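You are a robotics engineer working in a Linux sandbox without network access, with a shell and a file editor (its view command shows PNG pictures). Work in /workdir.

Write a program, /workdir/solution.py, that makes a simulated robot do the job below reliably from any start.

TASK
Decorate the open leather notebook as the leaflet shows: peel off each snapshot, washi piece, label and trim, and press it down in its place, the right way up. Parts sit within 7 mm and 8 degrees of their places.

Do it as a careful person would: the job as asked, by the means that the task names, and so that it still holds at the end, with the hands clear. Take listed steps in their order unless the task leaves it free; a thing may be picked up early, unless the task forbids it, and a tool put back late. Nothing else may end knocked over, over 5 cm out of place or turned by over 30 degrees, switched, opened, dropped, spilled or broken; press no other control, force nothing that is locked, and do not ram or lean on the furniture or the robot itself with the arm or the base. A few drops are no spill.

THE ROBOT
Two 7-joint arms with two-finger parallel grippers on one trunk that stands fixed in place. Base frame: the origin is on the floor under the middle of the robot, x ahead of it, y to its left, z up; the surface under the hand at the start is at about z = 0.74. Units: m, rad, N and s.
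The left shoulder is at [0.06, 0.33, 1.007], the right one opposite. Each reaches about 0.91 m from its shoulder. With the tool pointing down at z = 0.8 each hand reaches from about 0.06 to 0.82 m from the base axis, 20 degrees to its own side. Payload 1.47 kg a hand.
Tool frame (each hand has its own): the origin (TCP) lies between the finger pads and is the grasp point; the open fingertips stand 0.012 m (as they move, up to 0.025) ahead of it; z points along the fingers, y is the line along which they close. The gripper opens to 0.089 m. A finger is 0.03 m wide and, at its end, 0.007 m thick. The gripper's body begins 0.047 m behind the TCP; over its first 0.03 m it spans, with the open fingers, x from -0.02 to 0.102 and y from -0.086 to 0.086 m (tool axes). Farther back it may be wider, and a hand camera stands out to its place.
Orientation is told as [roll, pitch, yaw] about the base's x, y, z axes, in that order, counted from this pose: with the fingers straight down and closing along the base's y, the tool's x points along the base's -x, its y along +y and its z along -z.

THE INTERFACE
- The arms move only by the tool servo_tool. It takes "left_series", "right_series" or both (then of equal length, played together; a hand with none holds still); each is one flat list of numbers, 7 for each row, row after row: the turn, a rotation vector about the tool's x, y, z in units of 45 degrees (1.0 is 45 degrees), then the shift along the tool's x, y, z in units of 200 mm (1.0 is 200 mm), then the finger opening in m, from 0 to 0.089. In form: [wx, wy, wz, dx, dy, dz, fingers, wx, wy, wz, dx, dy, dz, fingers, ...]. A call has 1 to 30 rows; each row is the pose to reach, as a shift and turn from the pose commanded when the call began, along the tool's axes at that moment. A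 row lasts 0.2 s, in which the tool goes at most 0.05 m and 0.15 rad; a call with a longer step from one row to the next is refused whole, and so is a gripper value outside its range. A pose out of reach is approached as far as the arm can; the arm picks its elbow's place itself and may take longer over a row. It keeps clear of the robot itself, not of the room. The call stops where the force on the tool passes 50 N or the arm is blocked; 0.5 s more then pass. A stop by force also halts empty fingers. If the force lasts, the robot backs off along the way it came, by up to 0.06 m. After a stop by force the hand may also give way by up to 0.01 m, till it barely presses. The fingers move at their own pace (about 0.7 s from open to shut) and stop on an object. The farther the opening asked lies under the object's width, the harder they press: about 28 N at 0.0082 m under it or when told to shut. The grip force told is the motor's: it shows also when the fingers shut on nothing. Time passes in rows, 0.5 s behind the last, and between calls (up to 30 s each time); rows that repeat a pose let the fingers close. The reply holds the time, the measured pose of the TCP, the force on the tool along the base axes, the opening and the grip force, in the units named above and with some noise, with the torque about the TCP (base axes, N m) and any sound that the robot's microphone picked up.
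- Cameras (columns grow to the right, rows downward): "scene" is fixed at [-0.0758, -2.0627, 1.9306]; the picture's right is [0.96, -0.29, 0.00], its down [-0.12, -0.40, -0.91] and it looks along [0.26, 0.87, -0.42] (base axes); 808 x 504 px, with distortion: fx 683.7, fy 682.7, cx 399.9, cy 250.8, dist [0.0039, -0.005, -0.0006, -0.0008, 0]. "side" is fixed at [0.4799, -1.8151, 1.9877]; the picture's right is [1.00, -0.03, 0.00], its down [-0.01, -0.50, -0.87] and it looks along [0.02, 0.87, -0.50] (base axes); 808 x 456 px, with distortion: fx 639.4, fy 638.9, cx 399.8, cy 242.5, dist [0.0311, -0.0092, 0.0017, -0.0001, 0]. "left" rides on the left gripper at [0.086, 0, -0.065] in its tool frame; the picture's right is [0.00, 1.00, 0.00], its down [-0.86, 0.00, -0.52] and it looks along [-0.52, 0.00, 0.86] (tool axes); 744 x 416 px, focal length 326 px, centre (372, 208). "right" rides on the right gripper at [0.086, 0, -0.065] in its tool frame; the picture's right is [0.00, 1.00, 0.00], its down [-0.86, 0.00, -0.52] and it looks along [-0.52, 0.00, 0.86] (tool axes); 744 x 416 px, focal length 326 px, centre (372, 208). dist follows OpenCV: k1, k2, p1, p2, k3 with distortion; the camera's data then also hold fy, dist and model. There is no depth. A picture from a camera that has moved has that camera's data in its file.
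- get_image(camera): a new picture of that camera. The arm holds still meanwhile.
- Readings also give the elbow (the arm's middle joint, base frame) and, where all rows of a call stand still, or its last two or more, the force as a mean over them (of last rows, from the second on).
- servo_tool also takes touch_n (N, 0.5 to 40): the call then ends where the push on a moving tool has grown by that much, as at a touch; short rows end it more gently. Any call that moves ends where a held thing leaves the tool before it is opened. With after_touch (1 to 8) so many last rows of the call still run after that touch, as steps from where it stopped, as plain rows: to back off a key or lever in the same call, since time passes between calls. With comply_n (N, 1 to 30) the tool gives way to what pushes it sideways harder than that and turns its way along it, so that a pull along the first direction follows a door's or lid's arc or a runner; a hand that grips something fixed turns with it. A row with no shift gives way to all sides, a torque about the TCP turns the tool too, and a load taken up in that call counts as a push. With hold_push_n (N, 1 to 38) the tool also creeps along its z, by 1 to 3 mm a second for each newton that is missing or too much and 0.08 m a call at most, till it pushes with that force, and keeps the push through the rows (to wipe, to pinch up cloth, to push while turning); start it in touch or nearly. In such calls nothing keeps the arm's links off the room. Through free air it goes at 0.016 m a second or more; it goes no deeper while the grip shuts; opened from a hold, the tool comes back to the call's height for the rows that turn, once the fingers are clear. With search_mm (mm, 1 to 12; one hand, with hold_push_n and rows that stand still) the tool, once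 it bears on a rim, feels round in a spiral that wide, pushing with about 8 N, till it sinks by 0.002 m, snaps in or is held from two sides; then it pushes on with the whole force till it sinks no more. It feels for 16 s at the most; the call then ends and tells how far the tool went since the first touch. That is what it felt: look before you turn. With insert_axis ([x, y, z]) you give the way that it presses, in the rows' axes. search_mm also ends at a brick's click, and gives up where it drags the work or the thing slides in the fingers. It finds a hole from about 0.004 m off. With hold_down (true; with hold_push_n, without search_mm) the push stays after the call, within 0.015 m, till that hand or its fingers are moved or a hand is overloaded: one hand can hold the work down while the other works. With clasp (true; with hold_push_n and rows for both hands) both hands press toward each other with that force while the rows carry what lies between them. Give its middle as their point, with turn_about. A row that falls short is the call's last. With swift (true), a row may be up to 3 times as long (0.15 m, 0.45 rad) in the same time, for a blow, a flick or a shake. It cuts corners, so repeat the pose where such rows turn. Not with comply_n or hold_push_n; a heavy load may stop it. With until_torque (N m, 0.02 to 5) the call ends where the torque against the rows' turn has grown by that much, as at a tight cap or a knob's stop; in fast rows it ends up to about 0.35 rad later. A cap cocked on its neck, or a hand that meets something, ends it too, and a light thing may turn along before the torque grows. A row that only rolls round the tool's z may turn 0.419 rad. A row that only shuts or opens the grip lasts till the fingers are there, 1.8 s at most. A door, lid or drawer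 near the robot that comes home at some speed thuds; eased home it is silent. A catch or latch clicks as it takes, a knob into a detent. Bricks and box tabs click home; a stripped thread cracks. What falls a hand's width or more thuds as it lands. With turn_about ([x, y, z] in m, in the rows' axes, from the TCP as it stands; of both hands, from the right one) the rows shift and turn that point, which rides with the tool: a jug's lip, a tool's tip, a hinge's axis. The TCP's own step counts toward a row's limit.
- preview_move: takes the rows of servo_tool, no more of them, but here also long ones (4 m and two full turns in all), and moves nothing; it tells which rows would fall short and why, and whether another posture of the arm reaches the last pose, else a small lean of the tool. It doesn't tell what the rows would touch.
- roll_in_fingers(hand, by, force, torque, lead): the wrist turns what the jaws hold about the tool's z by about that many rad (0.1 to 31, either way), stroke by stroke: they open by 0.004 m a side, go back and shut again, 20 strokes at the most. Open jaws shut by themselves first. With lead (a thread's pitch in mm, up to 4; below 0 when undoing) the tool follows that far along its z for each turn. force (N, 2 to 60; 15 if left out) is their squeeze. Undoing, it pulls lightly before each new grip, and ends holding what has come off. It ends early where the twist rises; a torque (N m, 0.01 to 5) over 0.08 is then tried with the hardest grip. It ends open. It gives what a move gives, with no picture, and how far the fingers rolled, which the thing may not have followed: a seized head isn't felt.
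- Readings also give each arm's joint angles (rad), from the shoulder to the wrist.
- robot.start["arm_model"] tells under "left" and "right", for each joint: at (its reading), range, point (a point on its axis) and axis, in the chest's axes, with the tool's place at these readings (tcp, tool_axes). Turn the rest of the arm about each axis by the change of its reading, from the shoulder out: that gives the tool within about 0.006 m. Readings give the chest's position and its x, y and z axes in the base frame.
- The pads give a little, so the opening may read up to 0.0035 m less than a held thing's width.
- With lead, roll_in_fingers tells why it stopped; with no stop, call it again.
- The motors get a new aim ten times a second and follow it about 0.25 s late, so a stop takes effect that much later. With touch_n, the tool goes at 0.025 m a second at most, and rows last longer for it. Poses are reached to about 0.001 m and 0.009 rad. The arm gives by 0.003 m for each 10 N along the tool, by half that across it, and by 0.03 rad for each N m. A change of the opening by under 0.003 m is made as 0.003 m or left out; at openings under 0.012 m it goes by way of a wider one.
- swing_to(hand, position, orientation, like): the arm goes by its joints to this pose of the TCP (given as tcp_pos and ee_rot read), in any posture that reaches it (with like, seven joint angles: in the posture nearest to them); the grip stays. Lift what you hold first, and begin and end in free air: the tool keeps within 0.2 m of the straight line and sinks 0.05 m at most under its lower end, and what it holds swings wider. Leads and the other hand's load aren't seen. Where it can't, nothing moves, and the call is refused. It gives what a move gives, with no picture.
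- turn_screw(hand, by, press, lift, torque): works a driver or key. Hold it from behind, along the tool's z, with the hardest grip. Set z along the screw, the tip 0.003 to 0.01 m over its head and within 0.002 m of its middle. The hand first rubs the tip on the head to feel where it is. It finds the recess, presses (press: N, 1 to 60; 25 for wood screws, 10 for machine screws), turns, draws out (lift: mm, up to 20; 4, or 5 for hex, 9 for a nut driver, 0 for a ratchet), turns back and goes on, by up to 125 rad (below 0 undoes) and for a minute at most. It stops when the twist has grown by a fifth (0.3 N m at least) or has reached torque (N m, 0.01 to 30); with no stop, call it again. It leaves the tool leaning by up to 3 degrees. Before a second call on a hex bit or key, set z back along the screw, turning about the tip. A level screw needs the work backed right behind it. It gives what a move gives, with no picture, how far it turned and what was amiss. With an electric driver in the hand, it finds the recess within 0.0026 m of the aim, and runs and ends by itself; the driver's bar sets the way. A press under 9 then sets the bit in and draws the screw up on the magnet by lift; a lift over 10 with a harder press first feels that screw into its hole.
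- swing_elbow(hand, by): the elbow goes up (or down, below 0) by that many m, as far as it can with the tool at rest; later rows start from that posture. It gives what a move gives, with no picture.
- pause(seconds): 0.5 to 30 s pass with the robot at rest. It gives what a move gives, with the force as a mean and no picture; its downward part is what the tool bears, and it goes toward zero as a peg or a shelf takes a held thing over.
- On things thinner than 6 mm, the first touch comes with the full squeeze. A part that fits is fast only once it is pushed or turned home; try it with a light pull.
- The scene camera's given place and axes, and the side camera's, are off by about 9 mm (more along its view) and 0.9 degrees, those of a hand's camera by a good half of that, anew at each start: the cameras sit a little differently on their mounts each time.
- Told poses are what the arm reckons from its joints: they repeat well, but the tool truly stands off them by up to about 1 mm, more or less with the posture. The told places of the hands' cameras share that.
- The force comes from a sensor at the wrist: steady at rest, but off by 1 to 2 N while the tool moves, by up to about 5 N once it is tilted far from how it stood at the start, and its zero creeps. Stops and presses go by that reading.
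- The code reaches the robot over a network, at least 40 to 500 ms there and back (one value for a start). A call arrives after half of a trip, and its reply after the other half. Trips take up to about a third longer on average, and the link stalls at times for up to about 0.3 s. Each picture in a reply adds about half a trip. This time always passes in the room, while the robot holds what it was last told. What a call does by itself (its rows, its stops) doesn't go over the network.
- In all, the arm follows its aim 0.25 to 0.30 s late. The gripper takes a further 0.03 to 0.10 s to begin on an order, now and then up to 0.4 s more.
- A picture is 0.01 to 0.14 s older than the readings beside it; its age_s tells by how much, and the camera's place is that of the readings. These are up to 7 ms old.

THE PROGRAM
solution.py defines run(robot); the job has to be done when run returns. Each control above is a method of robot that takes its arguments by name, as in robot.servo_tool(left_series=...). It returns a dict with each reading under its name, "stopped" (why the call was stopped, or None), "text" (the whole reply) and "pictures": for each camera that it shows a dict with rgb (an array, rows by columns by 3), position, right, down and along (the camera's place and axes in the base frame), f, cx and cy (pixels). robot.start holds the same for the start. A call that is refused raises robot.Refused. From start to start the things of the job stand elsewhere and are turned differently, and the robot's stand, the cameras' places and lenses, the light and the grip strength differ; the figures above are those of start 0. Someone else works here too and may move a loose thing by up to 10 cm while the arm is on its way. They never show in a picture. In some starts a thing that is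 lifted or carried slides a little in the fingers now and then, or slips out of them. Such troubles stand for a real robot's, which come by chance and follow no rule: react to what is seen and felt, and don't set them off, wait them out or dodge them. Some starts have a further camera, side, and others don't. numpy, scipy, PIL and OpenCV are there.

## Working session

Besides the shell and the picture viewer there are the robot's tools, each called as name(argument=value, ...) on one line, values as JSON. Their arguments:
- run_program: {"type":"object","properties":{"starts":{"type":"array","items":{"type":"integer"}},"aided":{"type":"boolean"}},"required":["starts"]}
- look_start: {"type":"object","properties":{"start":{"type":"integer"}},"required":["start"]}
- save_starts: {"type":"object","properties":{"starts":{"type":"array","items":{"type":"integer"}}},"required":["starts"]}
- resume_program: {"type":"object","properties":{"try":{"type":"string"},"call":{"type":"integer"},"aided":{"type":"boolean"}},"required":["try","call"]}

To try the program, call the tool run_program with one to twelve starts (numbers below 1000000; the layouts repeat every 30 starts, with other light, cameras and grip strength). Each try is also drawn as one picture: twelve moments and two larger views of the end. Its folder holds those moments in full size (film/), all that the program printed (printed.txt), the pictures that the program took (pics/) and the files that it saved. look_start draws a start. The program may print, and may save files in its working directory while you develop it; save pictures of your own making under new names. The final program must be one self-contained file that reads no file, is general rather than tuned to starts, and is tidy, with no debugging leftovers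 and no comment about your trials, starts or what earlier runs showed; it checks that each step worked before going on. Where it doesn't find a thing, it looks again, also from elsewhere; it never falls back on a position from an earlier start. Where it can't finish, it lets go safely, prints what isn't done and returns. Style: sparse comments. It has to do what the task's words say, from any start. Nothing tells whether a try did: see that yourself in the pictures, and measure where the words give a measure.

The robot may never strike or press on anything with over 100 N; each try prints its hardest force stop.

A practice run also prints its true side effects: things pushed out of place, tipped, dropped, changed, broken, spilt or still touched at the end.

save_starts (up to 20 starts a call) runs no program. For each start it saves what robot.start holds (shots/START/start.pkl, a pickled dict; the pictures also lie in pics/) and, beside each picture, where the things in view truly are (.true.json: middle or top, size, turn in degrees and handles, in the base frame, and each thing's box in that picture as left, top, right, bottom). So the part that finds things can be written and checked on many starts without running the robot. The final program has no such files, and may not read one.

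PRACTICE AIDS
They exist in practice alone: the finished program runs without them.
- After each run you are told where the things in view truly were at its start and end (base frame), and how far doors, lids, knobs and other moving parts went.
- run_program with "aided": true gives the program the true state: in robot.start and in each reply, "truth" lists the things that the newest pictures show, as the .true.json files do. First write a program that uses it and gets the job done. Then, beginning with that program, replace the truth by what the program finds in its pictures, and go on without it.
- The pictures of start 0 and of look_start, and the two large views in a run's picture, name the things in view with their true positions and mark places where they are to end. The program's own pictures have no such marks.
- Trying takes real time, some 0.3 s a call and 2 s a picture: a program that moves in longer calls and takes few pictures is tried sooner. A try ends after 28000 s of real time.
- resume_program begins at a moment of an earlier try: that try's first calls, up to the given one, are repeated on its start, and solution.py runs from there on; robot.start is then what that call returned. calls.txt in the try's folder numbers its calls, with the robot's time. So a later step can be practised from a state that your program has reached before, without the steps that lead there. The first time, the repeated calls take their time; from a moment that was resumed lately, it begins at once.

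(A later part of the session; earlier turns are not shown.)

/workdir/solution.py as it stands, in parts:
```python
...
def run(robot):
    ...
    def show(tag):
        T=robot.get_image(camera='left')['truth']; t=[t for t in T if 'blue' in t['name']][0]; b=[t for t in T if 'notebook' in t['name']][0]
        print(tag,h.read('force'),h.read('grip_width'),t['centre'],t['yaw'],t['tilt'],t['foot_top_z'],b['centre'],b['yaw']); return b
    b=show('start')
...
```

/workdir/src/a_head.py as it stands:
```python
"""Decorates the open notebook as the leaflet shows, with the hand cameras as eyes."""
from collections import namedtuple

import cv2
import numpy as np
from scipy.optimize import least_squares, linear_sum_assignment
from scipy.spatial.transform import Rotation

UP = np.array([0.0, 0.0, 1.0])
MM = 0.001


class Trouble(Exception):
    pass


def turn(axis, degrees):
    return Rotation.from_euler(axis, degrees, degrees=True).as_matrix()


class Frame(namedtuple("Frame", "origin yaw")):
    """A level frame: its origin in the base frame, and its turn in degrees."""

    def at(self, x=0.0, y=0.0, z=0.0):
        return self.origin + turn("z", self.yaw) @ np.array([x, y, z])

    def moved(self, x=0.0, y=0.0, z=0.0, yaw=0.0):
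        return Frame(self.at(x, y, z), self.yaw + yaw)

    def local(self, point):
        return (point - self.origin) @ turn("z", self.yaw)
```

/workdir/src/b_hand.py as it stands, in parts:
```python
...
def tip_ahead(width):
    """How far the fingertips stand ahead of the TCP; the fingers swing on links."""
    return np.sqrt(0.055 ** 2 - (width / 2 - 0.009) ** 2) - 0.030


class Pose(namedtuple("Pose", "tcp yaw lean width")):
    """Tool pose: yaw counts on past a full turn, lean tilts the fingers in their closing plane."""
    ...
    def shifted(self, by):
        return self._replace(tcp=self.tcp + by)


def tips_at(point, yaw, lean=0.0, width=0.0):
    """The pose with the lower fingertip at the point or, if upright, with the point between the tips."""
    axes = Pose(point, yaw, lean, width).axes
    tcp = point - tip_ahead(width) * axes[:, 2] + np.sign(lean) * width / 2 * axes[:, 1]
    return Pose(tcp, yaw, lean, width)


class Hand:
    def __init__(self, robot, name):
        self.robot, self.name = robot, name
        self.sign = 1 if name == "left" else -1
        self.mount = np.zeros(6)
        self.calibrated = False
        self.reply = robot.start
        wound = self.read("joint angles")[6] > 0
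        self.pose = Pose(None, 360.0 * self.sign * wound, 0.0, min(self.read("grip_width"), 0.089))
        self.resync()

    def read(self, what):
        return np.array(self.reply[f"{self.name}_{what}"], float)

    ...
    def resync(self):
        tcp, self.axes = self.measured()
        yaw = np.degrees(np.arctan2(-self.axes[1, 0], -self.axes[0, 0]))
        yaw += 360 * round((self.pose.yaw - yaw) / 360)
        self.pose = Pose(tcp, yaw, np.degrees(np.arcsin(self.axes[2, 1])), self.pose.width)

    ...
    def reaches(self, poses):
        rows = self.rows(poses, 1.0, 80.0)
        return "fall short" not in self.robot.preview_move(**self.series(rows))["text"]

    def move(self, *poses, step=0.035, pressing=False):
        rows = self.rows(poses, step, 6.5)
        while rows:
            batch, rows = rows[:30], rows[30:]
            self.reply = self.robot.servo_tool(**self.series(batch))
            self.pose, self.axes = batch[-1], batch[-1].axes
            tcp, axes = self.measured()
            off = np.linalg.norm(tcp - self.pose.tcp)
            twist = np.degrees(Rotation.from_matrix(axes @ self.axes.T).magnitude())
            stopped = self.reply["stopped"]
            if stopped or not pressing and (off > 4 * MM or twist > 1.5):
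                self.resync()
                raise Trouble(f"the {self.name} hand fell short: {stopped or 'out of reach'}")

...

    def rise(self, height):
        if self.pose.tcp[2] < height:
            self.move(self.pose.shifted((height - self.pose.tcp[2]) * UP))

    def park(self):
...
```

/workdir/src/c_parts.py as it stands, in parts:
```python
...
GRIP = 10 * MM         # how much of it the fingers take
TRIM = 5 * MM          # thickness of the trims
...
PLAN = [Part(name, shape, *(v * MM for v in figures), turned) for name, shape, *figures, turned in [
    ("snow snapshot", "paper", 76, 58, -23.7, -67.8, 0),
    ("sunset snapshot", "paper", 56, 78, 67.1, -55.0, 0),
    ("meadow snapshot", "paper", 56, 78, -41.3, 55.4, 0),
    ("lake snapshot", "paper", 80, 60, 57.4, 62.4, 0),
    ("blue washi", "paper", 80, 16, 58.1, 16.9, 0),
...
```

View /workdir/view/a.png

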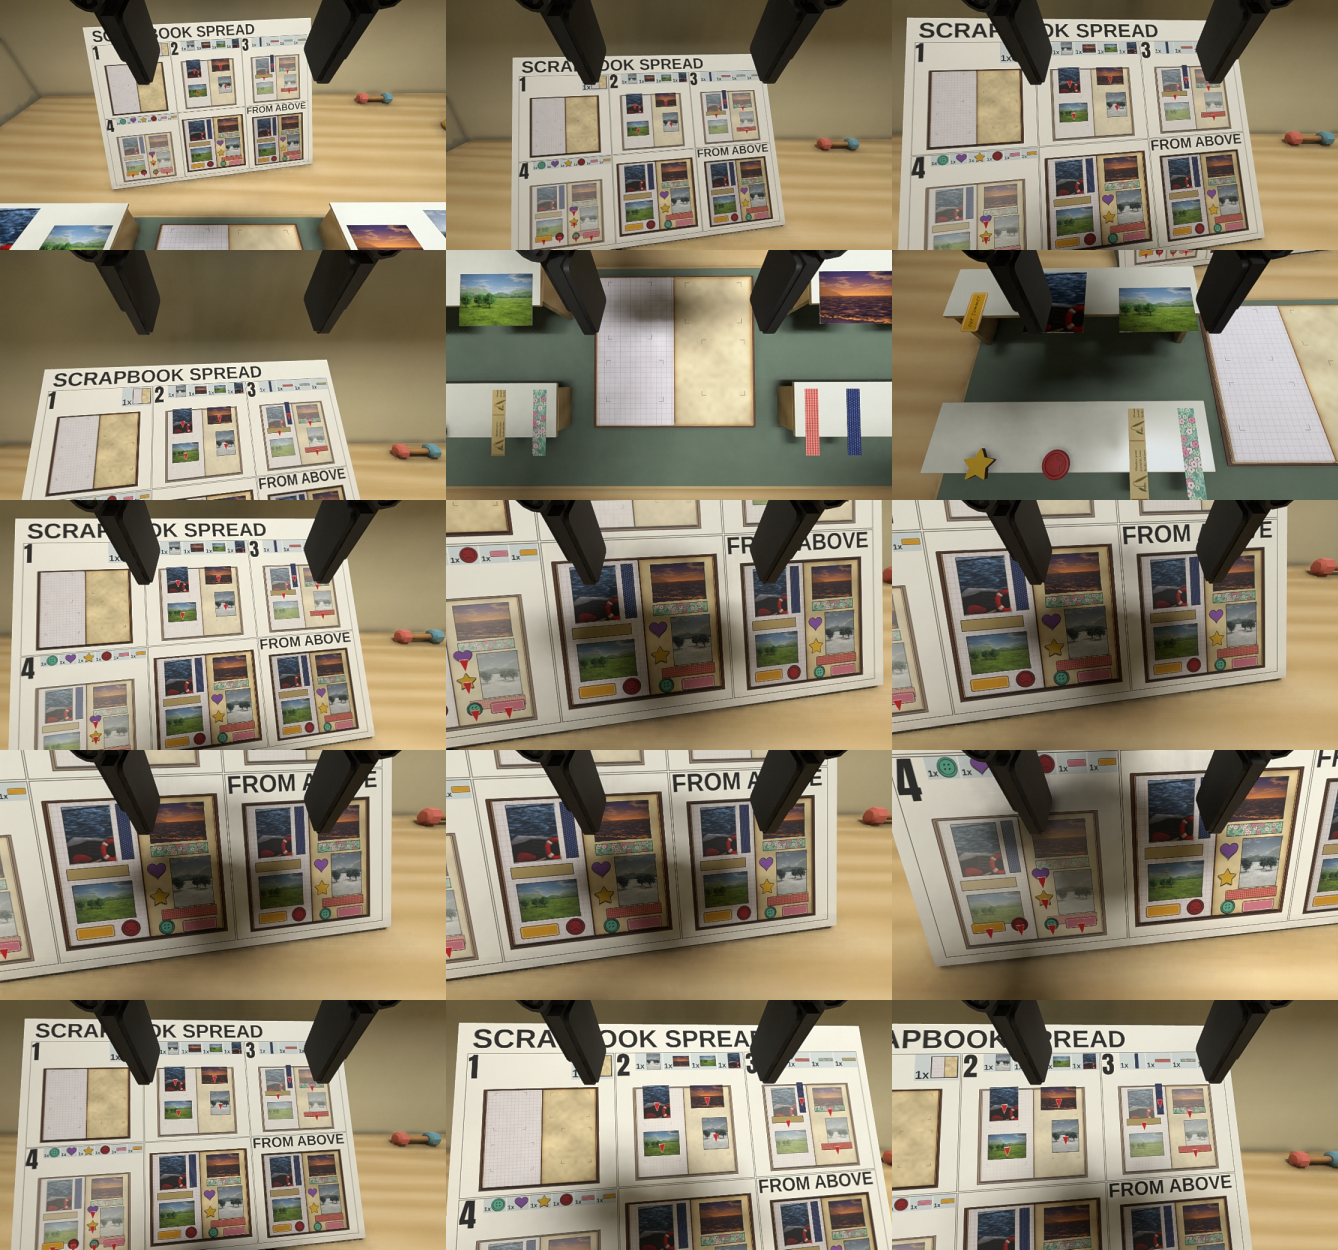

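```bash
cd /workdir && python3 - <<'E'
s=open('src/b_hand.py').read()
old=s[s.index('def tips_at'):s.index('class Hand')]
new='''def tips_at(point, yaw, lean=0.0, width=0.0, side=0):
    """The pose with the point between the fingertips or, with side, at the edge of one of them."""
    axes = Pose(point, yaw, lean, width).axes
    return Pose(point - tip_ahead(width) * axes[:, 2] + side * width / 2 * axes[:, 1], yaw, lean, width)


'''
s=s.replace(old,new)
s=s.replace('''    def rise(self, height):''','''    def wiggle(self, degrees):
        rolls = [degrees, degrees, 0, -degrees, -degrees, 0, 0]
        series = [x for roll in rolls for x in (0, 0, roll / 45, 0, 0, 0, self.pose.width)]
        self.reply = self.robot.servo_tool(**{f"{self.name}_series": series})
        if self.reply["stopped"]:
            self.resync()
            raise Trouble(f"the {self.name} hand was stopped: {self.reply['stopped']}")

    def rise(self, height):''')
open('src/b_hand.py','w').write(s)
E
cat > exp/j3.py <<'E'
np.set_printoptions(precision=4,suppress=True,linewidth=200)
BITE=9*MM; GRIP=11.5*MM
Grasp=namedtuple('Grasp','hand yaw side pick lay')
class Sheet:
    def __init__(self,part,frame,grasp):
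        self.flap=part.length/3; self.hinge=frame.moved(self.flap-part.length/2)
        self.yaw,self.side=frame.yaw+grasp.yaw,grasp.side
    def pose(self,x,z,dip,width=0.0):
        return tips_at(self.hinge.at(x,0,z),self.yaw,(90-dip)*self.side,width,self.side)
    def under(self,raised,dip,width,bite,slack=0.0):
        t,d=np.radians([raised,dip])
        return self.pose(-self.flap*np.cos(t)+bite*np.cos(d)-slack*np.sin(d),self.flap*np.sin(t)-bite*np.sin(d)-slack*np.cos(d),dip,width)
    def scoop(self,dip):
        d=np.radians(dip); gap=max(16*MM,3*MM+(BITE*np.sin(d)+1.5*MM)/np.cos(d))
        raised=lambda w: dip-np.degrees(np.arcsin(w/2/self.flap))
        way=[self.under(0,dip,gap,-10*MM,3*MM),self.under(0,dip,gap,BITE,3*MM)]
        way+=[self.under(t,dip,gap,BITE,0.5*MM) for t in np.linspace(0,raised(gap),3)]
        shut=[self.under(raised(w),dip,w,BITE,0.5*MM) for w in np.arange(gap,0.02,-0.008)[1:]]
        last=(way+shut)[-1]
        return way,shut+[last._replace(width=w) for w in (0.012,0.0,0.0)]
    def unroll(self,dip):
        d=np.radians(dip); L=2*self.flap; r=self.flap-GRIP
        x0,z0,H=L*(1-np.cos(d)),L*np.sin(d),L*d/3
        return [self.pose(x-r*np.cos(d),z+r*np.sin(d),dip) for x,z in((x0,z0),(.55*x0,.85*z0),(.3*H*d,H),(0,0))]
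    def spread(self,dip):
        low=np.arcsin((GRIP+3*MM)/self.flap); gap=self.flap*(np.cos(low)+.5)-3.5*MM; over=90+np.degrees(3*MM/gap)
        low=np.degrees(low)
        rows=[self.under(dip+(low-dip)*k,dip+(over-dip)*k,max(k*gap,0.012),GRIP) for k in(.4,.6,.8,1)]
        pin=rows[-1].shifted(-8*MM*UP); more=self.flap*(1-np.cos(np.radians(low)))+6*MM
        back=pin.shifted(self.hinge.at(-more/2)-self.hinge.origin)
        return rows,[pin,pin,pin,back,back._replace(width=gap+more)]
class Job:
    def __init__(self,robot):
        self.robot=robot; self.hands=[Hand(robot,n) for n in('left','right')]; self.known={}
    def look(self,hand,tag,part=None,quiet=False):
        r=self.robot.get_image(camera=hand.name)
        for t in r['truth']: self.known[t['name']]=t
        t=self.true(part.name.split()[0]) if part else None
        print(' ',tag,'t',hand.reply['time_s'],'F',hand.read('force'),hand.read('grip_width'),t and (t['centre'],t['yaw'],t['tilt'],t['foot_top_z']))
    def true(self,key):
        for n,t in self.known.items():
            if key in n: return t
    def book(self):
        t=self.true('notebook'); return Frame(np.array([*t['centre'][:2],0.753]),t['yaw']+90)
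    def source(self,part):
        t=self.true(part.name.split()[0]); yaw=t['yaw']+(0 if 'washi' in part.name or 'label' in part.name else 90)
        return Frame(np.array([*t['centre'][:2],t['foot_top_z'][0]]),yaw)
    def place(self,part): return self.book().moved(part.x,part.y,0,part.turn)
    def view(self,frame,g,width,back=0.0): return tips_at(frame.at(-back,0,0.09),frame.yaw+g.yaw,10*g.side,width)
    def route(self,part,g):
        src,dst=self.source(part),self.place(part)
        if part.shape!='paper':
            return [tips_at(f.at(z=z),f.yaw+g.yaw+dy) for f,z,dy in((src,.1,0),(src,0,5),(src,.08,-5),(dst,.1,0),(dst,-.005,5),(dst,.1,-5))]
        pose=lambda f,x,y,z,dip,dy=0: tips_at(f.at(x,y,z),f.yaw+g.yaw+dy,(90-dip)*g.side)
        a,b,c=-part.length/2,part.length/2,max(0,part.width/2-15*MM)
        return [self.view(src,g,0),pose(src,a-.012,0,.04,g.pick),pose(src,a-.008,0,-.01,g.pick,4),pose(src,a+.04,0,.08,g.pick,-4),
            pose(dst,b-.03,0,.15,g.lay),pose(dst,b-.03,0,.06,g.lay,4),pose(dst,a+.01,0,0,g.lay,-4),pose(dst,a+.015,0,0,100),
            pose(dst,a,c,0,90),pose(dst,b,c,0,90),pose(dst,b,-c,0,90),pose(dst,a,-c,0,90),pose(dst,0,0,.11,90)]
    def options(self,part,hand):
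        if part.shape!='paper': return [[Grasp(hand,hand.sign*y,0,90,90) for y in (180,0)]]
        dips=[(32,68),(40,68),(48,68),(56,68)] if part.length<0.06 else [(50,68),(58,68),(68,68),(76,76)]
        return [[Grasp(hand,180*hand.sign+90*side,side,*d) for side in(1,-1)] for d in dips]
    def choose(self,part):
        for hand in self.hands:
            if hand.pose.tcp[2]<1.25:
                for g in self.options(part,hand)[0]:
                    if hand.reaches(self.route(part,g)): return g
                hand.park()
        src=self.source(part)
        hands=sorted(self.hands,key=lambda h:-h.sign*src.origin[1])
        for level in zip(*(self.options(part,h) for h in hands)):
            for gs in level:
                for g in gs:
                    if g.hand.reaches(self.route(part,g)): return g
        raise Trouble('out of reach')
    def paper(self,part):
        g=self.choose(part); hand=g.hand; print(part.name,hand.name,g[1:])
        way,shut=Sheet(part,self.source(part),g).scoop(g.pick)
        hand.move(self.view(self.source(part),g,0.06)); self.look(hand,'above',part)
        sheet=Sheet(part,self.source(part),g); way,shut=sheet.scoop(g.pick)
        hand.move(way[0].shifted(0.03*UP),way[0]); zero=hand.read('force'); self.look(hand,'before',part)
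        hand.move(*way[1:],step=0.005,pressing=True)
        hand.move(*shut,pressing=True); self.look(hand,'shut',part)
        for k,deg in enumerate((3,3,5,7)):
            hand.wiggle(deg); F=hand.read('force')-zero
            if k==0: hand.move(hand.pose.shifted(3*MM*UP),hand.pose.shifted(3*MM*UP),pressing=True); print('    wiggled',F); F=hand.read('force')-zero
            print('    pull',k,F,hand.read('grip_width'))
            if np.linalg.norm(F)<1.5: break
        self.look(hand,'loose',part)
        up=sheet.unroll(g.pick)[::-1]; off=hand.pose.tcp-up[0].tcp
        hand.move(*[p.shifted(off) for p in up[1:]],step=0.006,pressing=True)
        hand.rise(0.85+part.length+0.02); self.look(hand,'peeled',part)
        if hand.read('grip_width')<0.0002: raise Trouble('lost')
        down=Sheet(part,self.place(part),g).unroll(g.lay)
        hand.move(down[0].shifted(0.085*UP)); hand.move(down[0].shifted(0.03*UP)); self.look(hand,'over',part)
        sheet=Sheet(part,self.place(part),g); down=sheet.unroll(g.lay)
        hand.move(*down,step=0.006,pressing=True); self.look(hand,'laid',part)
        rows,pin=sheet.spread(g.lay)
        hand.move(*rows,pressing=True); print('    spread',hand.read('force'))
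        hand.move(*pin,step=0.004,pressing=True); self.look(hand,'pinned',part)
        hand.move(hand.pose.shifted(0.02*UP),step=0.007); hand.move(self.view(self.place(part),g,0.06)); self.look(hand,'free',part); self.report(part)
        self.press(hand,part,g)
    def press(self,hand,part,g):
        dst=self.place(part); c=max(0,part.width/2-15*MM); top=0 if part.shape=='paper' else TRIM
        xs=np.array([0,1,-1])*part.length/3 if part.shape=='paper' else [0]; ys=[c,-c] if c>3*MM else [0]
        F=[]; first=True
        for x in xs:
            for y in ys:
                P=lambda z: tips_at(dst.at(x,y,z+top),dst.yaw+g.yaw)
                if first: hand.move(P(0.012)); first=False
                up=hand.pose._replace(tcp=np.r_[hand.pose.tcp[:2],P(0.006).tcp[2]])
                hand.move(up,up,P(0.006),P(0.001),P(-0.004),P(-0.009),P(-0.009),P(-0.009),pressing=True); F.append(hand.read('force')[2])
            ys=ys[::-1]
        print('  F',np.array(F).round(0))
        hand.move(hand.pose.shifted(0.02*UP)); hand.move(self.view(dst,g,0.06)); self.look(hand,'pressed',part); self.report(part)
    def report(self,part):
        s=self.source(part); d=self.place(part); print('  RESULT',part.name,(d.local(s.origin)*1e3).round(1),s.yaw-d.yaw,'book',self.book().origin[:2],self.book().yaw,self.true('board')['centre'],self.true('board')['yaw'])
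    def trim(self,part):
        g=self.choose(part); hand=g.hand; print(part.name,hand.name,g[1:])
        span=part.width; w=span+0.014
        P=lambda f,z,w: tips_at(f.at(z=z),f.yaw+g.yaw,0,w)
        hand.move(self.view(self.source(part),g,0.06)); self.look(hand,'above',part); src=self.source(part)
        hand.move(P(src,0.012,w)); hand.move(P(src,0.001,w),step=0.004,pressing=True); self.look(hand,'down',part)
        hand.move(hand.pose._replace(width=span-0.002),hand.pose._replace(width=span-0.008),pressing=True)
        hand.move(hand.pose.shifted(4*MM*UP),pressing=True); self.look(hand,'shut',part)
        hand.rise(0.9); dst=self.place(part); w=hand.pose.width
        hand.move(P(dst,0.1,w)); self.look(hand,'high',part); dst=self.place(part); hand.move(P(dst,0.012,w)); self.look(hand,'over',part)
        hand.move(P(dst,0.001,w),step=0.004,pressing=True)
        hand.move(hand.pose._replace(width=span+0.008),pressing=True); self.look(hand,'open',part)
        hand.move(P(dst,0.017,span+0.008),step=0.005); self.look(hand,'free',part)
        self.press(hand,part,g)
ONLY=None
def run(robot):
    job=Job(robot)
    for h in job.hands:
        h.park(); job.look(h,'park')
    for t in robot.start['truth']: job.known.setdefault(t['name'],t)
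    for h,y in ((job.hands[0],1),(job.hands[1],-1)):
        if any(job.true(p.name.split()[0]) is None for p in PLAN):
            h.move(Pose(np.array([0.5,0.3*y,1.15]),180*y,0,0.06)); job.look(h,'survey'); h.park()
    for part in PLAN:
        if ONLY and part.name.split()[0] not in ONLY: continue
        try: (job.paper if part.shape=='paper' else job.trim)(part)
        except Trouble as e:
            print('TROUBLE',e)
            for h in job.hands:
                h.resync(); h.move(h.pose._replace(width=0.04),pressing=True); h.rise(0.95)
    for h in job.hands: h.park()
    job.look(job.hands[0],'end')
E
cat src/a_head.py src/b_hand.py src/c_parts.py exp/j3.py > solution.py
```

```text
(no output)
```

run_program(starts=[4], aided=true)

```text
start 4: the program ran to its end; ended at 613 s after 470 calls; force stops 1, the hardest at 54 N; side effects: none; picture: runs/052_start4/film.png
truly, at the start (base frame, m): small lake snapshot middle [0.498, 0.397, 0.819], turned -90.0 degrees; small meadow snapshot middle [0.486, 0.292, 0.819], turned -90.0 degrees; small sunset snapshot middle [0.486, -0.092, 0.819], turned -90.0 degrees; small snow snapshot middle [0.496, -0.197, 0.819], turned -90.0 degrees; long beige washi piece middle [0.348, 0.315, 0.787], turned 0.0 degrees; long teal washi piece middle [0.348, 0.265, 0.787], turned 0.0 degrees; long red washi piece middle [0.348, -0.065, 0.787], turned 0.0 degrees; long blue washi piece middle [0.348, -0.115, 0.787], turned 0.0 degrees; yellow caption label middle [0.485, 0.482, 0.819], turned 0.0 degrees; pink caption label middle [0.485, -0.282, 0.819], turned 0.0 degrees; stick-on wax seal middle [0.337, 0.39, 0.79], turned -90.0 degrees; stick-on gold star middle [0.338, 0.46, 0.79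], turned -90.0 degrees; stick-on purple heart middle [0.337, -0.19, 0.79], turned -90.0 degrees; stick-on mint button middle [0.337, -0.26, 0.79], turned -90.0 degrees; sticker project board middle [0.405, 0.1, 0.779], turned -90.0 degrees; open leather notebook middle [0.44, 0.1, 0.75], turned -90.0 degrees
truly, at the end (base frame, m): small lake snapshot middle [0.51, 0.169, 0.753], turned -89.0 degrees; small meadow snapshot middle [0.403, 0.161, 0.753], turned -89.0 degrees; small sunset snapshot middle [0.51, 0.052, 0.753], turned -89.0 degrees; small snow snapshot middle [0.418, 0.037, 0.753], turned -89.0 degrees; long beige washi piece middle [0.445, 0.159, 0.753], turned -90.0 degrees; long teal washi piece middle [0.471, 0.039, 0.753], turned -89.0 degrees; long red washi piece middle [0.371, 0.035, 0.753], turned -88.0 degrees; long blue washi piece middle [0.502, 0.122, 0.753], turned 0.0 degrees; yellow caption label middle [0.358, 0.175, 0.753], turned -89.0 degrees; pink caption label middle [0.353, 0.027, 0.753], turned -89.0 degrees; stick-on wax seal middle [0.355, 0.134, 0.756], turned -89.0 degrees; stick-on gold star middle [0.399, 0.088, 0.756], turned -88.0 degrees; stick-on purple heart middle [0.439, 0.088, 0.756], turned -88.0 degrees; stick-on mint button middle [0.337, -0.259, 0.79], turned -90.0 degrees
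([0.337, 0.393, 0.793], -90.0, 0, [0.79, 0.795])
  high t 533.6 F [0.  0.2 0.1] 0.0252 ([0.355, 0.134, 0.854], -89.0, 0, [0.851, 0.856])
  over t 535.0 F [-0.2  0.5  0.1] 0.0252 ([0.354, 0.134, 0.766], -89.0, 0, [0.763, 0.769])
  open t 538.7 F [-0.1  0.4  0.3] 0.0328 ([0.354, 0.134, 0.756], -89.0, 0, [0.753, 0.758])
  free t 540.3 F [ 0.2 -0.2  0. ] 0.0328 ([0.354, 0.134, 0.756], -89.0, 0, [0.753, 0.758])
  F [25.]
  pressed t 546.2 F [0.2 0.5 0.5] 0.06 ([0.354, 0.134, 0.756], -89.0, 0, [0.753, 0.758])
  RESULT wax seal [-1.1  4.8  0. ] 0.0 book [0.442 0.105] 1.0 [0.405, 0.101, 0.779] -90.0
gold star left (180, 0, 90, 90)
  above t 549.3 F [-0.1 -0.2 -0.1] 0.06 ([0.338, 0.461, 0.79], -90.0, 0, [0.787, 0.792])
  down t 552.0 F [0.  0.6 0.1] 0.0413 ([0.338, 0.461, 0.79], -90.0, 0, [0.787, 0.792])
  shut t 554.5 F [ 0.1 -0.1  0.4] 0.0268 ([0.339, 0.463, 0.793], -90.0, 0, [0.791, 0.796])
  high t 559.8 F [ 0.2  0.  -0.1] 0.0268 ([0.399, 0.088, 0.854], -88.0, 0, [0.852, 0.857])
  over t 561.2 F [0.  0.2 0. ] 0.0268 ([0.398, 0.088, 0.766], -88.0, 0, [0.763, 0.769])
  open t 564.5 F [0.1 0.3 1. ] 0.0356 ([0.398, 0.088, 0.756], -88.0, 0, [0.753, 0.758])
  free t 566.1 F [0.  0.4 0.2] 0.0356 ([0.398, 0.088, 0.756], -88.0, 0, [0.753, 0.758])
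  F [22.]
  pressed t 571.9 F [-0.1  0.2  0.5] 0.06 ([0.399, 0.088, 0.756], -88.0, 0, [0.753, 0.758])
  RESULT gold star [0.1 3.4 0. ] 1.0 book [0.442 0.105] 1.0 [0.405, 0.101, 0.779] -90.0
purple heart left (180, 0, 90, 90)
  above t 575.4 F [-0.1  0.1  0. ] 0.06 ([0.336, -0.19, 0.79], -90.0, 0, [0.787, 0.792])
  down t 578.1 F [0.2 0.6 0.9] 0.04 ([0.336, -0.19, 0.79], -90.0, 0, [0.787, 0.792])
  shut t 580.6 F [ 0.1  0.1 -0.1] 0.0256 ([0.336, -0.187, 0.791], -89.0, 0, [0.789, 0.794])
  high t 585.4 F [0.1 0.1 0.1] 0.0256 ([0.438, 0.088, 0.854], -88.0, 0, [0.852, 0.857])
  over t 587.0 F [0.1 0.1 0.3] 0.0256 ([0.438, 0.088, 0.766], -88.0, 0, [0.764, 0.769])
  open t 589.5 F [0.1 0.2 0.2] 0.0344 ([0.439, 0.088, 0.755], -88.0, 0, [0.753, 0.758])
  free t 591.1 F [0.  0.5 0.5] 0.0344 ([0.439, 0.088, 0.755], -88.0, 0, [0.753, 0.758])
  F [21.]
  pressed t 596.9 F [0.2 0.1 0. ] 0.06 ([0.439, 0.088, 0.756], -88.0, 0, [0.753, 0.758])
  RESULT purple heart [1.1 2.6 0. ] 1.0 book [0.442 0.105] 1.0 [0.405, 0.101, 0.779] -90.0
mint button left (180, 0, 90, 90)
  above t 600.1 F [ 0.1 -0.4 -0.2] 0.06 ([0.337, -0.259, 0.79], -90.0, 0, [0.787, 0.792])
TROUBLE the left hand fell short: out of reach
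  end t 612.4 F [ 0.5 -0.2  0.2] 0.04 None
```

```bash
cd /workdir; grep -v -E "^  (above|before|over|high|down|open) " runs/052_start4/printed.txt | cut -c1-150 | head -150
```

```text
  park t 7.5 F [0.2 0.4 0. ] 0.0888 None
  park t 15.4 F [-0.1  0.6  0.2] 0.0888 None
snow snapshot right (-90, 1, 50, 68)
  shut t 25.4 F [ 0.6 -0.9  0.1] 0.0004 ([0.498, -0.197, 0.827], -90.0, 0, [0.817, 0.837])
    wiggled [0.  0.3 0.5]
    pull 0 [0.2 0.5 0. ] 0.0004
  loose t 28.7 F [ 0.7 -0.4 -0.4] 0.0004 ([0.498, -0.196, 0.829], -90.0, 2, [0.819, 0.84])
  peeled t 32.4 F [-0.2 -0.6 -0.2] 0.0004 ([0.507, -0.197, 0.905], -90.0, 51, [0.875, 0.934])
  laid t 40.0 F [ 0.2 -1.1  4.1] 0.0004 ([0.424, 0.033, 0.765], -90.0, 0, [0.753, 0.777])
    spread [-0.4 -0.8  2.9]
  pinned t 44.2 F [ 3.  -0.4  8.3] 0.042 ([0.415, 0.033, 0.753], -90.0, 0, [0.753, 0.753])
  free t 47.0 F [ 0.1 -0.3 -0.7] 0.0596 ([0.415, 0.033, 0.753], -90.0, 0, [0.753, 0.753])
  RESULT snow snapshot [-1.3  0.8  0. ] 0.0 book [0.44 0.1 ] 0.0 [0.405, 0.1, 0.779] -90.0
  F [21. 22. 21. 20. 23. 24.]
  pressed t 64.3 F [ 0.5 -0.1 -0.2] 0.06 ([0.416, 0.034, 0.753], -90.0, 0, [0.753, 0.753])
  RESULT snow snapshot [-1.3 -0.2  0. ] 0.0 book [0.441 0.102] 0.0 [0.405, 0.1, 0.779] -90.0
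sunset snapshot right (-90, 1, 32, 68)
  shut t 72.7 F [ 2.1 -1.7  1.9] 0.0004 ([0.487, -0.092, 0.824], -90.0, 0, [0.819, 0.829])
    wiggled [2.4 0.3 2.7]
    pull 0 [ 1.7  0.9 -0.8] 0.0004
    pull 1 [ 0.4 -0.3 -0.1] 0.0004
  loose t 78.1 F [ 0.6 -1.4 -0.7] 0.0004 ([0.486, -0.092, 0.825], -90.0, 4, [0.819, 0.831])
  peeled t 81.0 F [ 0.2 -0.8 -0.2] 0.0004 ([0.49, -0.092, 0.905], -90.0, 26, [0.892, 0.919])
  laid t 87.8 F [ 0.7 -1.2  4.5] 0.0004 ([0.514, 0.047, 0.762], -90.0, 0, [0.753, 0.771])
    spread [-1.5 -0.3  4.4]
  pinned t 92.2 F [ 4.8 -1.   9.7] 0.0316 ([0.51, 0.046, 0.753], -90.0, 0, [0.753, 0.753])
  free t 95.0 F [-0.1 -0.1 -0.4] 0.06 ([0.51, 0.046, 0.753], -90.0, 0, [0.753, 0.754])
  RESULT sunset snapshot [0.9 1.  0. ] 0.0 book [0.442 0.1  ] 0.0 [0.405, 0.1, 0.779] -90.0
  F [18. 20. 18. 18. 19. 19.]
  pressed t 113.0 F [ 0.4 -0.1 -0.4] 0.06 ([0.511, 0.047, 0.753], -90.0, 0, [0.753, 0.753])
  RESULT sunset snapshot [0.9 1.  0. ] 0.0 book [0.443 0.101] 0.0 [0.405, 0.1, 0.779] -90.0
meadow snapshot left (270, 1, 32, 68)
  shut t 132.1 F [-3.2 -0.2  3.7] 0.0004 ([0.487, 0.292, 0.824], -90.0, 0, [0.819, 0.829])
    wiggled [-3.2 -1.1  4.6]
    pull 0 [-1.8 -1.1 -1.9] 0.0004
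    pull 1 [ 0.2 -0.3 -1.1] 0.0004
  loose t 137.5 F [-0.8 -0.7 -0.4] 0.0004 ([0.487, 0.292, 0.825], -90.0, 2, [0.819, 0.83])
  peeled t 140.3 F [-0.7 -0.4  0.6] 0.0004 ([0.492, 0.292, 0.904], -90.0, 27, [0.89, 0.918])
  laid t 147.2 F [ 2.8  1.4 10.5] 0.0004 ([0.41, 0.157, 0.762], -90.0, 0, [0.753, 0.77])
    spread [0.  2.7 5.2]
  pinned t 152.0 F [ 2.3  0.3 10.8] 0.0324 ([0.398, 0.157, 0.754], -89.0, 0, [0.753, 0.754])
  free t 154.9 F [-0.1  0.2  0.4] 0.0596 ([0.398, 0.157, 0.754], -89.0, 0, [0.753, 0.754])
  RESULT meadow snapshot [2.3 0.3 0. ] 0.0 book [0.438 0.102] 1.0 [0.405, 0.1, 0.779] -90.0
TROUBLE the left hand fell short: stopped in row 8 (left hand): the force on the tool passed its limit at 54 N (the readings are from after the stop);
lake snapshot left (270, 1, 50, 68)
  shut t 174.1 F [ 0.9 -1.4  3.4] 0.0004 ([0.502, 0.397, 0.829], -90.0, 0, [0.819, 0.84])
    wiggled [-0.5  0.6  1.6]
    pull 0 [ 0.  -0.3 -0.2] 0.0004
  loose t 177.4 F [-0.6 -0.8  0.3] 0.0004 ([0.501, 0.397, 0.83], -90.0, 3, [0.819, 0.841])
  peeled t 181.3 F [-0.4 -0.3  0.5] 0.0004 ([0.509, 0.397, 0.907], -90.0, 51, [0.876, 0.938])
  laid t 188.8 F [1.8 0.2 3.8] 0.0004 ([0.504, 0.166, 0.767], -89.0, 1, [0.754, 0.779])
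    spread [0.6 0.9 3.1]
  pinned t 193.1 F [ 4.   1.5 10.3] 0.0436 ([0.505, 0.167, 0.753], -89.0, 0, [0.753, 0.753])
  free t 195.8 F [0.2 0.1 0.2] 0.06 ([0.505, 0.167, 0.753], -89.0, 0, [0.753, 0.753])
  RESULT lake snapshot [12.8  0.2  0. ] -1.0 book [0.437 0.102] 2.0 [0.405, 0.1, 0.779] -90.0
  F [27. 25. 23. 25. 26. 26.]
  pressed t 213.2 F [-0.2 -0.2  0.3] 0.06 ([0.507, 0.166, 0.753], -89.0, 0, [0.753, 0.753])
  RESULT lake snapshot [12.7  0.4  0. ] 0.0 book [0.438 0.102] 1.0 [0.405, 0.1, 0.779] -90.0
blue washi right (-90, 1, 50, 68)
  shut t 232.7 F [ 0.2 -0.4 -0.5] 0.0004 ([0.352, -0.115, 0.797], 0.0, 0, [0.787, 0.808])
    wiggled [ 0.3 -0.1 -0.4]
    pull 0 [ 0.4 -0.4 -0.9] 0.0004
  loose t 236.0 F [ 0.8 -1.2 -1.5] 0.0004 ([0.352, -0.115, 0.799], 0.0, 7, [0.787, 0.811])
  peeled t 239.9 F [ 0.1 -0.7 -1.6] 0.0004 ([0.359, -0.115, 0.907], 0.0, 54, [0.875, 0.939])
  laid t 247.9 F [ 1.9 -0.8  0.2] 0.0004 ([0.506, 0.119, 0.765], 1.0, 0, [0.753, 0.778])
    spread [-0.3 -1.2  2.6]
  pinned t 253.0 F [ 2.6 -1.5  7.4] 0.044 ([0.498, 0.119, 0.753], 1.0, 0, [0.753, 0.753])
  free t 256.6 F [ 0.2 -0.1 -0.4] 0.0596 ([0.498, 0.119, 0.753], 1.0, 0, [0.753, 0.753])
  RESULT blue washi [ 2.2 -0.9  0. ] 0.0 book [0.438 0.102] 1.0 [0.405, 0.1, 0.779] -90.0
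  F [14. 12. 13.]
  pressed t 268.8 F [ 0.4 -0.5 -0.7] 0.06 ([0.498, 0.119, 0.753], 1.0, 0, [0.753, 0.753])
  RESULT blue washi [ 2.2 -0.9  0. ] 0.0 book [0.438 0.102] 1.0 [0.405, 0.1, 0.779] -90.0
red washi right (-90, 1, 50, 68)
  shut t 277.9 F [-1.  -1.9  1.2] 0.0004 ([0.352, -0.065, 0.797], 0.0, 0, [0.787, 0.807])
    wiggled [ 0.1 -0.4  0. ]
    pull 0 [ 0.3 -0.2  0.3] 0.0004
  loose t 281.1 F [ 0.2 -0.8 -0.7] 0.0004 ([0.351, -0.065, 0.799], 0.0, 6, [0.787, 0.811])
  peeled t 285.1 F [ 0.4 -0.9 -1.1] 0.0004 ([0.36, -0.065, 0.908], 0.0, 54, [0.876, 0.94])
  laid t 294.0 F [-1.2 -3.5  4.2] 0.0004 ([0.369, 0.032, 0.765], -89.0, 4, [0.753, 0.778])
    spread [0.  0.6 1. ]
  pinned t 298.3 F [-3.7 -6.5 16.4] 0.0444 ([0.368, 0.032, 0.753], -88.0, 0, [0.753, 0.753])
  free t 301.0 F [ 0.  -0.6 -0.4] 0.0604 ([0.368, 0.032, 0.753], -88.0, 0, [0.753, 0.753])
  RESULT red washi [10.  -0.7  0. ] 1.0 book [0.439 0.103] 1.0 [0.405, 0.1, 0.779] -90.0
  F [24. 23. 22.]
  pressed t 311.8 F [ 0.1 -0.4 -0.4] 0.06 ([0.369, 0.033, 0.753], -88.0, 0, [0.753, 0.753])
  RESULT red washi [9.  0.3 0. ] 1.0 book [0.439 0.103] 1.0 [0.405, 0.1, 0.779] -90.0
teal washi right (-90, 1, 68, 68)
  shut t 332.1 F [ 0.2 -0.8 -0.7] 0.0004 ([0.356, 0.266, 0.8], 0.0, 1, [0.787, 0.812])
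    wiggled [0.1 0.7 0.2]
    pull 0 [-0.1 -0.2 -0.1] 0.0004
  loose t 335.4 F [ 0.2 -0.7 -0.9] 0.0004 ([0.356, 0.266, 0.801], 0.0, 6, [0.787, 0.815])
  peeled t 339.9 F [ 0.3 -0.2 -0.7] 0.0004 ([0.372, 0.266, 0.9], 3.0, 70, [0.862, 0.937])
  laid t 348.8 F [-0.1 -3.1  2.4] 0.0004 ([0.468, 0.039, 0.765], -89.0, 3, [0.753, 0.778])
    spread [-0.7  0.7  0.5]
  pinned t 353.1 F [-3.6 -4.2 11.2] 0.0444 ([0.468, 0.037, 0.753], -89.0, 0, [0.753, 0.753])
  free t 355.8 F [ 0.5 -0.5 -0.7] 0.06 ([0.468, 0.037, 0.753], -89.0, 0, [0.753, 0.753])
  RESULT teal washi [12.8  1.   0. ] 0.0 book [0.439 0.104] 1.0 [0.405, 0.1, 0.779] -90.0
  F [16. 17. 14.]
  pressed t 366.3 F [ 0.  -0.4 -0.9] 0.06 ([0.469, 0.038, 0.753], -89.0, 0, [0.753, 0.753])
  RESULT teal washi [11.8  2.   0. ] 0.0 book [0.439 0.104] 1.0 [0.405, 0.1, 0.779] -90.0
beige washi left (270, 1, 76, 76)
  shut t 384.6 F [-0.1 -0.3  0.4] 0.0004 ([0.359, 0.315, 0.8], 0.0, 1, [0.787, 0.813])
    wiggled [0.3 0.2 0. ]
    pull 0 [ 0.4  0.1 -0.2] 0.0004
  loose t 387.9 F [0.  0.  0.3] 0.0004 ([0.358, 0.316, 0.802], 0.0, 7, [0.787, 0.817])
  peeled t 392.6 F [-0.3 -0.1  0.3] 0.0004 ([0.378, 0.316, 0.898], 3.0, 77, [0.859, 0.937])
  laid t 402.2 F [ 0.1 -2.   2.7] 0.0004 ([0.443, 0.15, 0.766], -89.0, 0, [0.753, 0.779])
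    spread [-0.2  0.   0.7]
  pinned t 406.5 F [-3.7 -3.8 10.9] 0.0436 ([0.442, 0.158, 0.753], -89.0, 0, [0.753, 0.753])
  free t 409.2 F [-0.2  0.1 -0.4] 0.06 ([0.442, 0.158, 0.753], -89.0, 0, [0.753, 0.753])
  RESULT beige washi [4.4 1.5 0. ] 0.0 book [0.439 0.104] 1.0 [0.405, 0.1, 0.779] -90.0
  F [22. 19. 22.]
  pressed t 419.7 F [0.2 0.2 0.2] 0.06 ([0.443, 0.158, 0.753], -90.0, 0, [0.753, 0.753])
  RESULT beige washi [4.4 1.5 0. ] -1.0 book [0.44  0.104] 1.0 [0.405, 0.1, 0.779] -90.0
yellow label left (270, 1, 32, 68)
  shut t 429.9 F [-1.  -0.7  0.5] 0.0004 ([0.486, 0.482, 0.824], 0.0, 0, [0.819, 0.828])
    wiggled [-0.4  0.3  0. ]
    pull 0 [-0.8  0.3  0.1] 0.0004
  loose t 433.2 F [-1.3 -0.5  0.6] 0.0004 ([0.486, 0.482, 0.825], 0.0, 11, [0.819, 0.831])
  peeled t 436.1 F [-1.  -0.7  0.5] 0.0004 ([0.488, 0.483, 0.9], 0.0, 33, [0.886, 0.913])
  laid t 444.8 F [-0.7 -0.1  0.2] 0.0004 ([0.356, 0.169, 0.761], -89.0, 0, [0.753, 0.769])
    spread [-0.1  0.7  3.4]
  pinned t 450.0 F [-0.3 -4.6  8.9] 0.0296 ([0.356, 0.174, 0.753], -89.0, 0, [0.753, 0.753])
  free t 452.9 F [-0.1  0.   0.2] 0.06 ([0.356, 0.174, 0.753], -89.0, 0, [0.753, 0.753])
  RESULT yellow label [1.7 3.3 0. ] 0.0 book [0.44  0.104] 1.0 [0.405, 0.1, 0.779] -90.0
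  F [24. 24. 26.]
  pressed t 463.2 F [ 0.  -0.2  0.4] 0.06 ([0.357, 0.174, 0.753], -89.0, 0, [0.753, 0.753])
  RESULT yellow label [1.7 3.3 0. ] 0.0 book [0.441 0.104] 1.0 [0.405, 0.1, 0.779] -90.0
pink label right (-90, 1, 32, 68)
  shut t 480.0 F [ 0.5 -1.5 -1.3] 0.0004 ([0.486, -0.282, 0.823], 0.0, 3, [0.819, 0.828])
    wiggled [0.5 0.2 0.5]
    pull 0 [ 0.3 -0.1  0.1] 0.0004
  loose t 483.4 F [ 1.1 -1.  -1.5] 0.0004 ([0.485, -0.281, 0.825], 0.0, 7, [0.819, 0.831])
  peeled t 486.3 F [ 0.7 -1.3 -0.8] 0.0004 ([0.488, -0.281, 0.9], 0.0, 33, [0.887, 0.914])
  laid t 495.0 F [-0.2 -2.9  4.5] 0.0004 ([0.352, 0.022, 0.761], -89.0, 0, [0.753, 0.769])
    spread [-1.   0.4  3.2]
  pinned t 500.1 F [ 0.5 -4.2  7.5] 0.0296 ([0.352, 0.026, 0.753], -89.0, 0, [0.753, 0.753])
  free t 502.9 F [ 0.7 -0.5 -0.9] 0.0604 ([0.352, 0.026, 0.753], -89.0, 0, [0.753, 0.753])
  RESULT pink label [4.6 2.8 0. ] 0.0 book [0.441 0.105] 1.0 [0.405, 0.1, 0.779] -90.0
  F [21. 21. 21.]
  pressed t 513.3 F [ 0.2 -0.1 -0.9] 0.06 ([0.352, 0.027, 0.753], -89.0, 0, [0.753, 0.753])
  RESULT pink label [4.6 2.8 0. ] 0.0 book [0.441 0.106] 1.0 [0.405, 0.1, 0.779] -90.0
wax seal left (180, 0, 90, 90)
  shut t 529.1 F [0.  0.2 0.2] 0.0252 ([0.337, 0.393, 0.793], -90.0, 0, [0.79, 0.795])
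  free t 540.3 F [ 0.2 -0.2  0. ] 0.0328 ([0.354, 0.134, 0.756], -89.0, 0, [0.753, 0.758])
  F [25.]
  pressed t 546.2 F [0.2 0.5 0.5] 0.06 ([0.354, 0.134, 0.756], -89.0, 0, [0.753, 0.758])
  RESULT wax seal [-1.1  4.8  0. ] 0.0 book [0.442 0.105] 1.0 [0.405, 0.101, 0.779] -90.0
gold star left (180, 0, 90, 90)
  shut t 554.5 F [ 0.1 -0.1  0.4] 0.0268 ([0.339, 0.463, 0.793], -90.0, 0, [0.791, 0.796])
```

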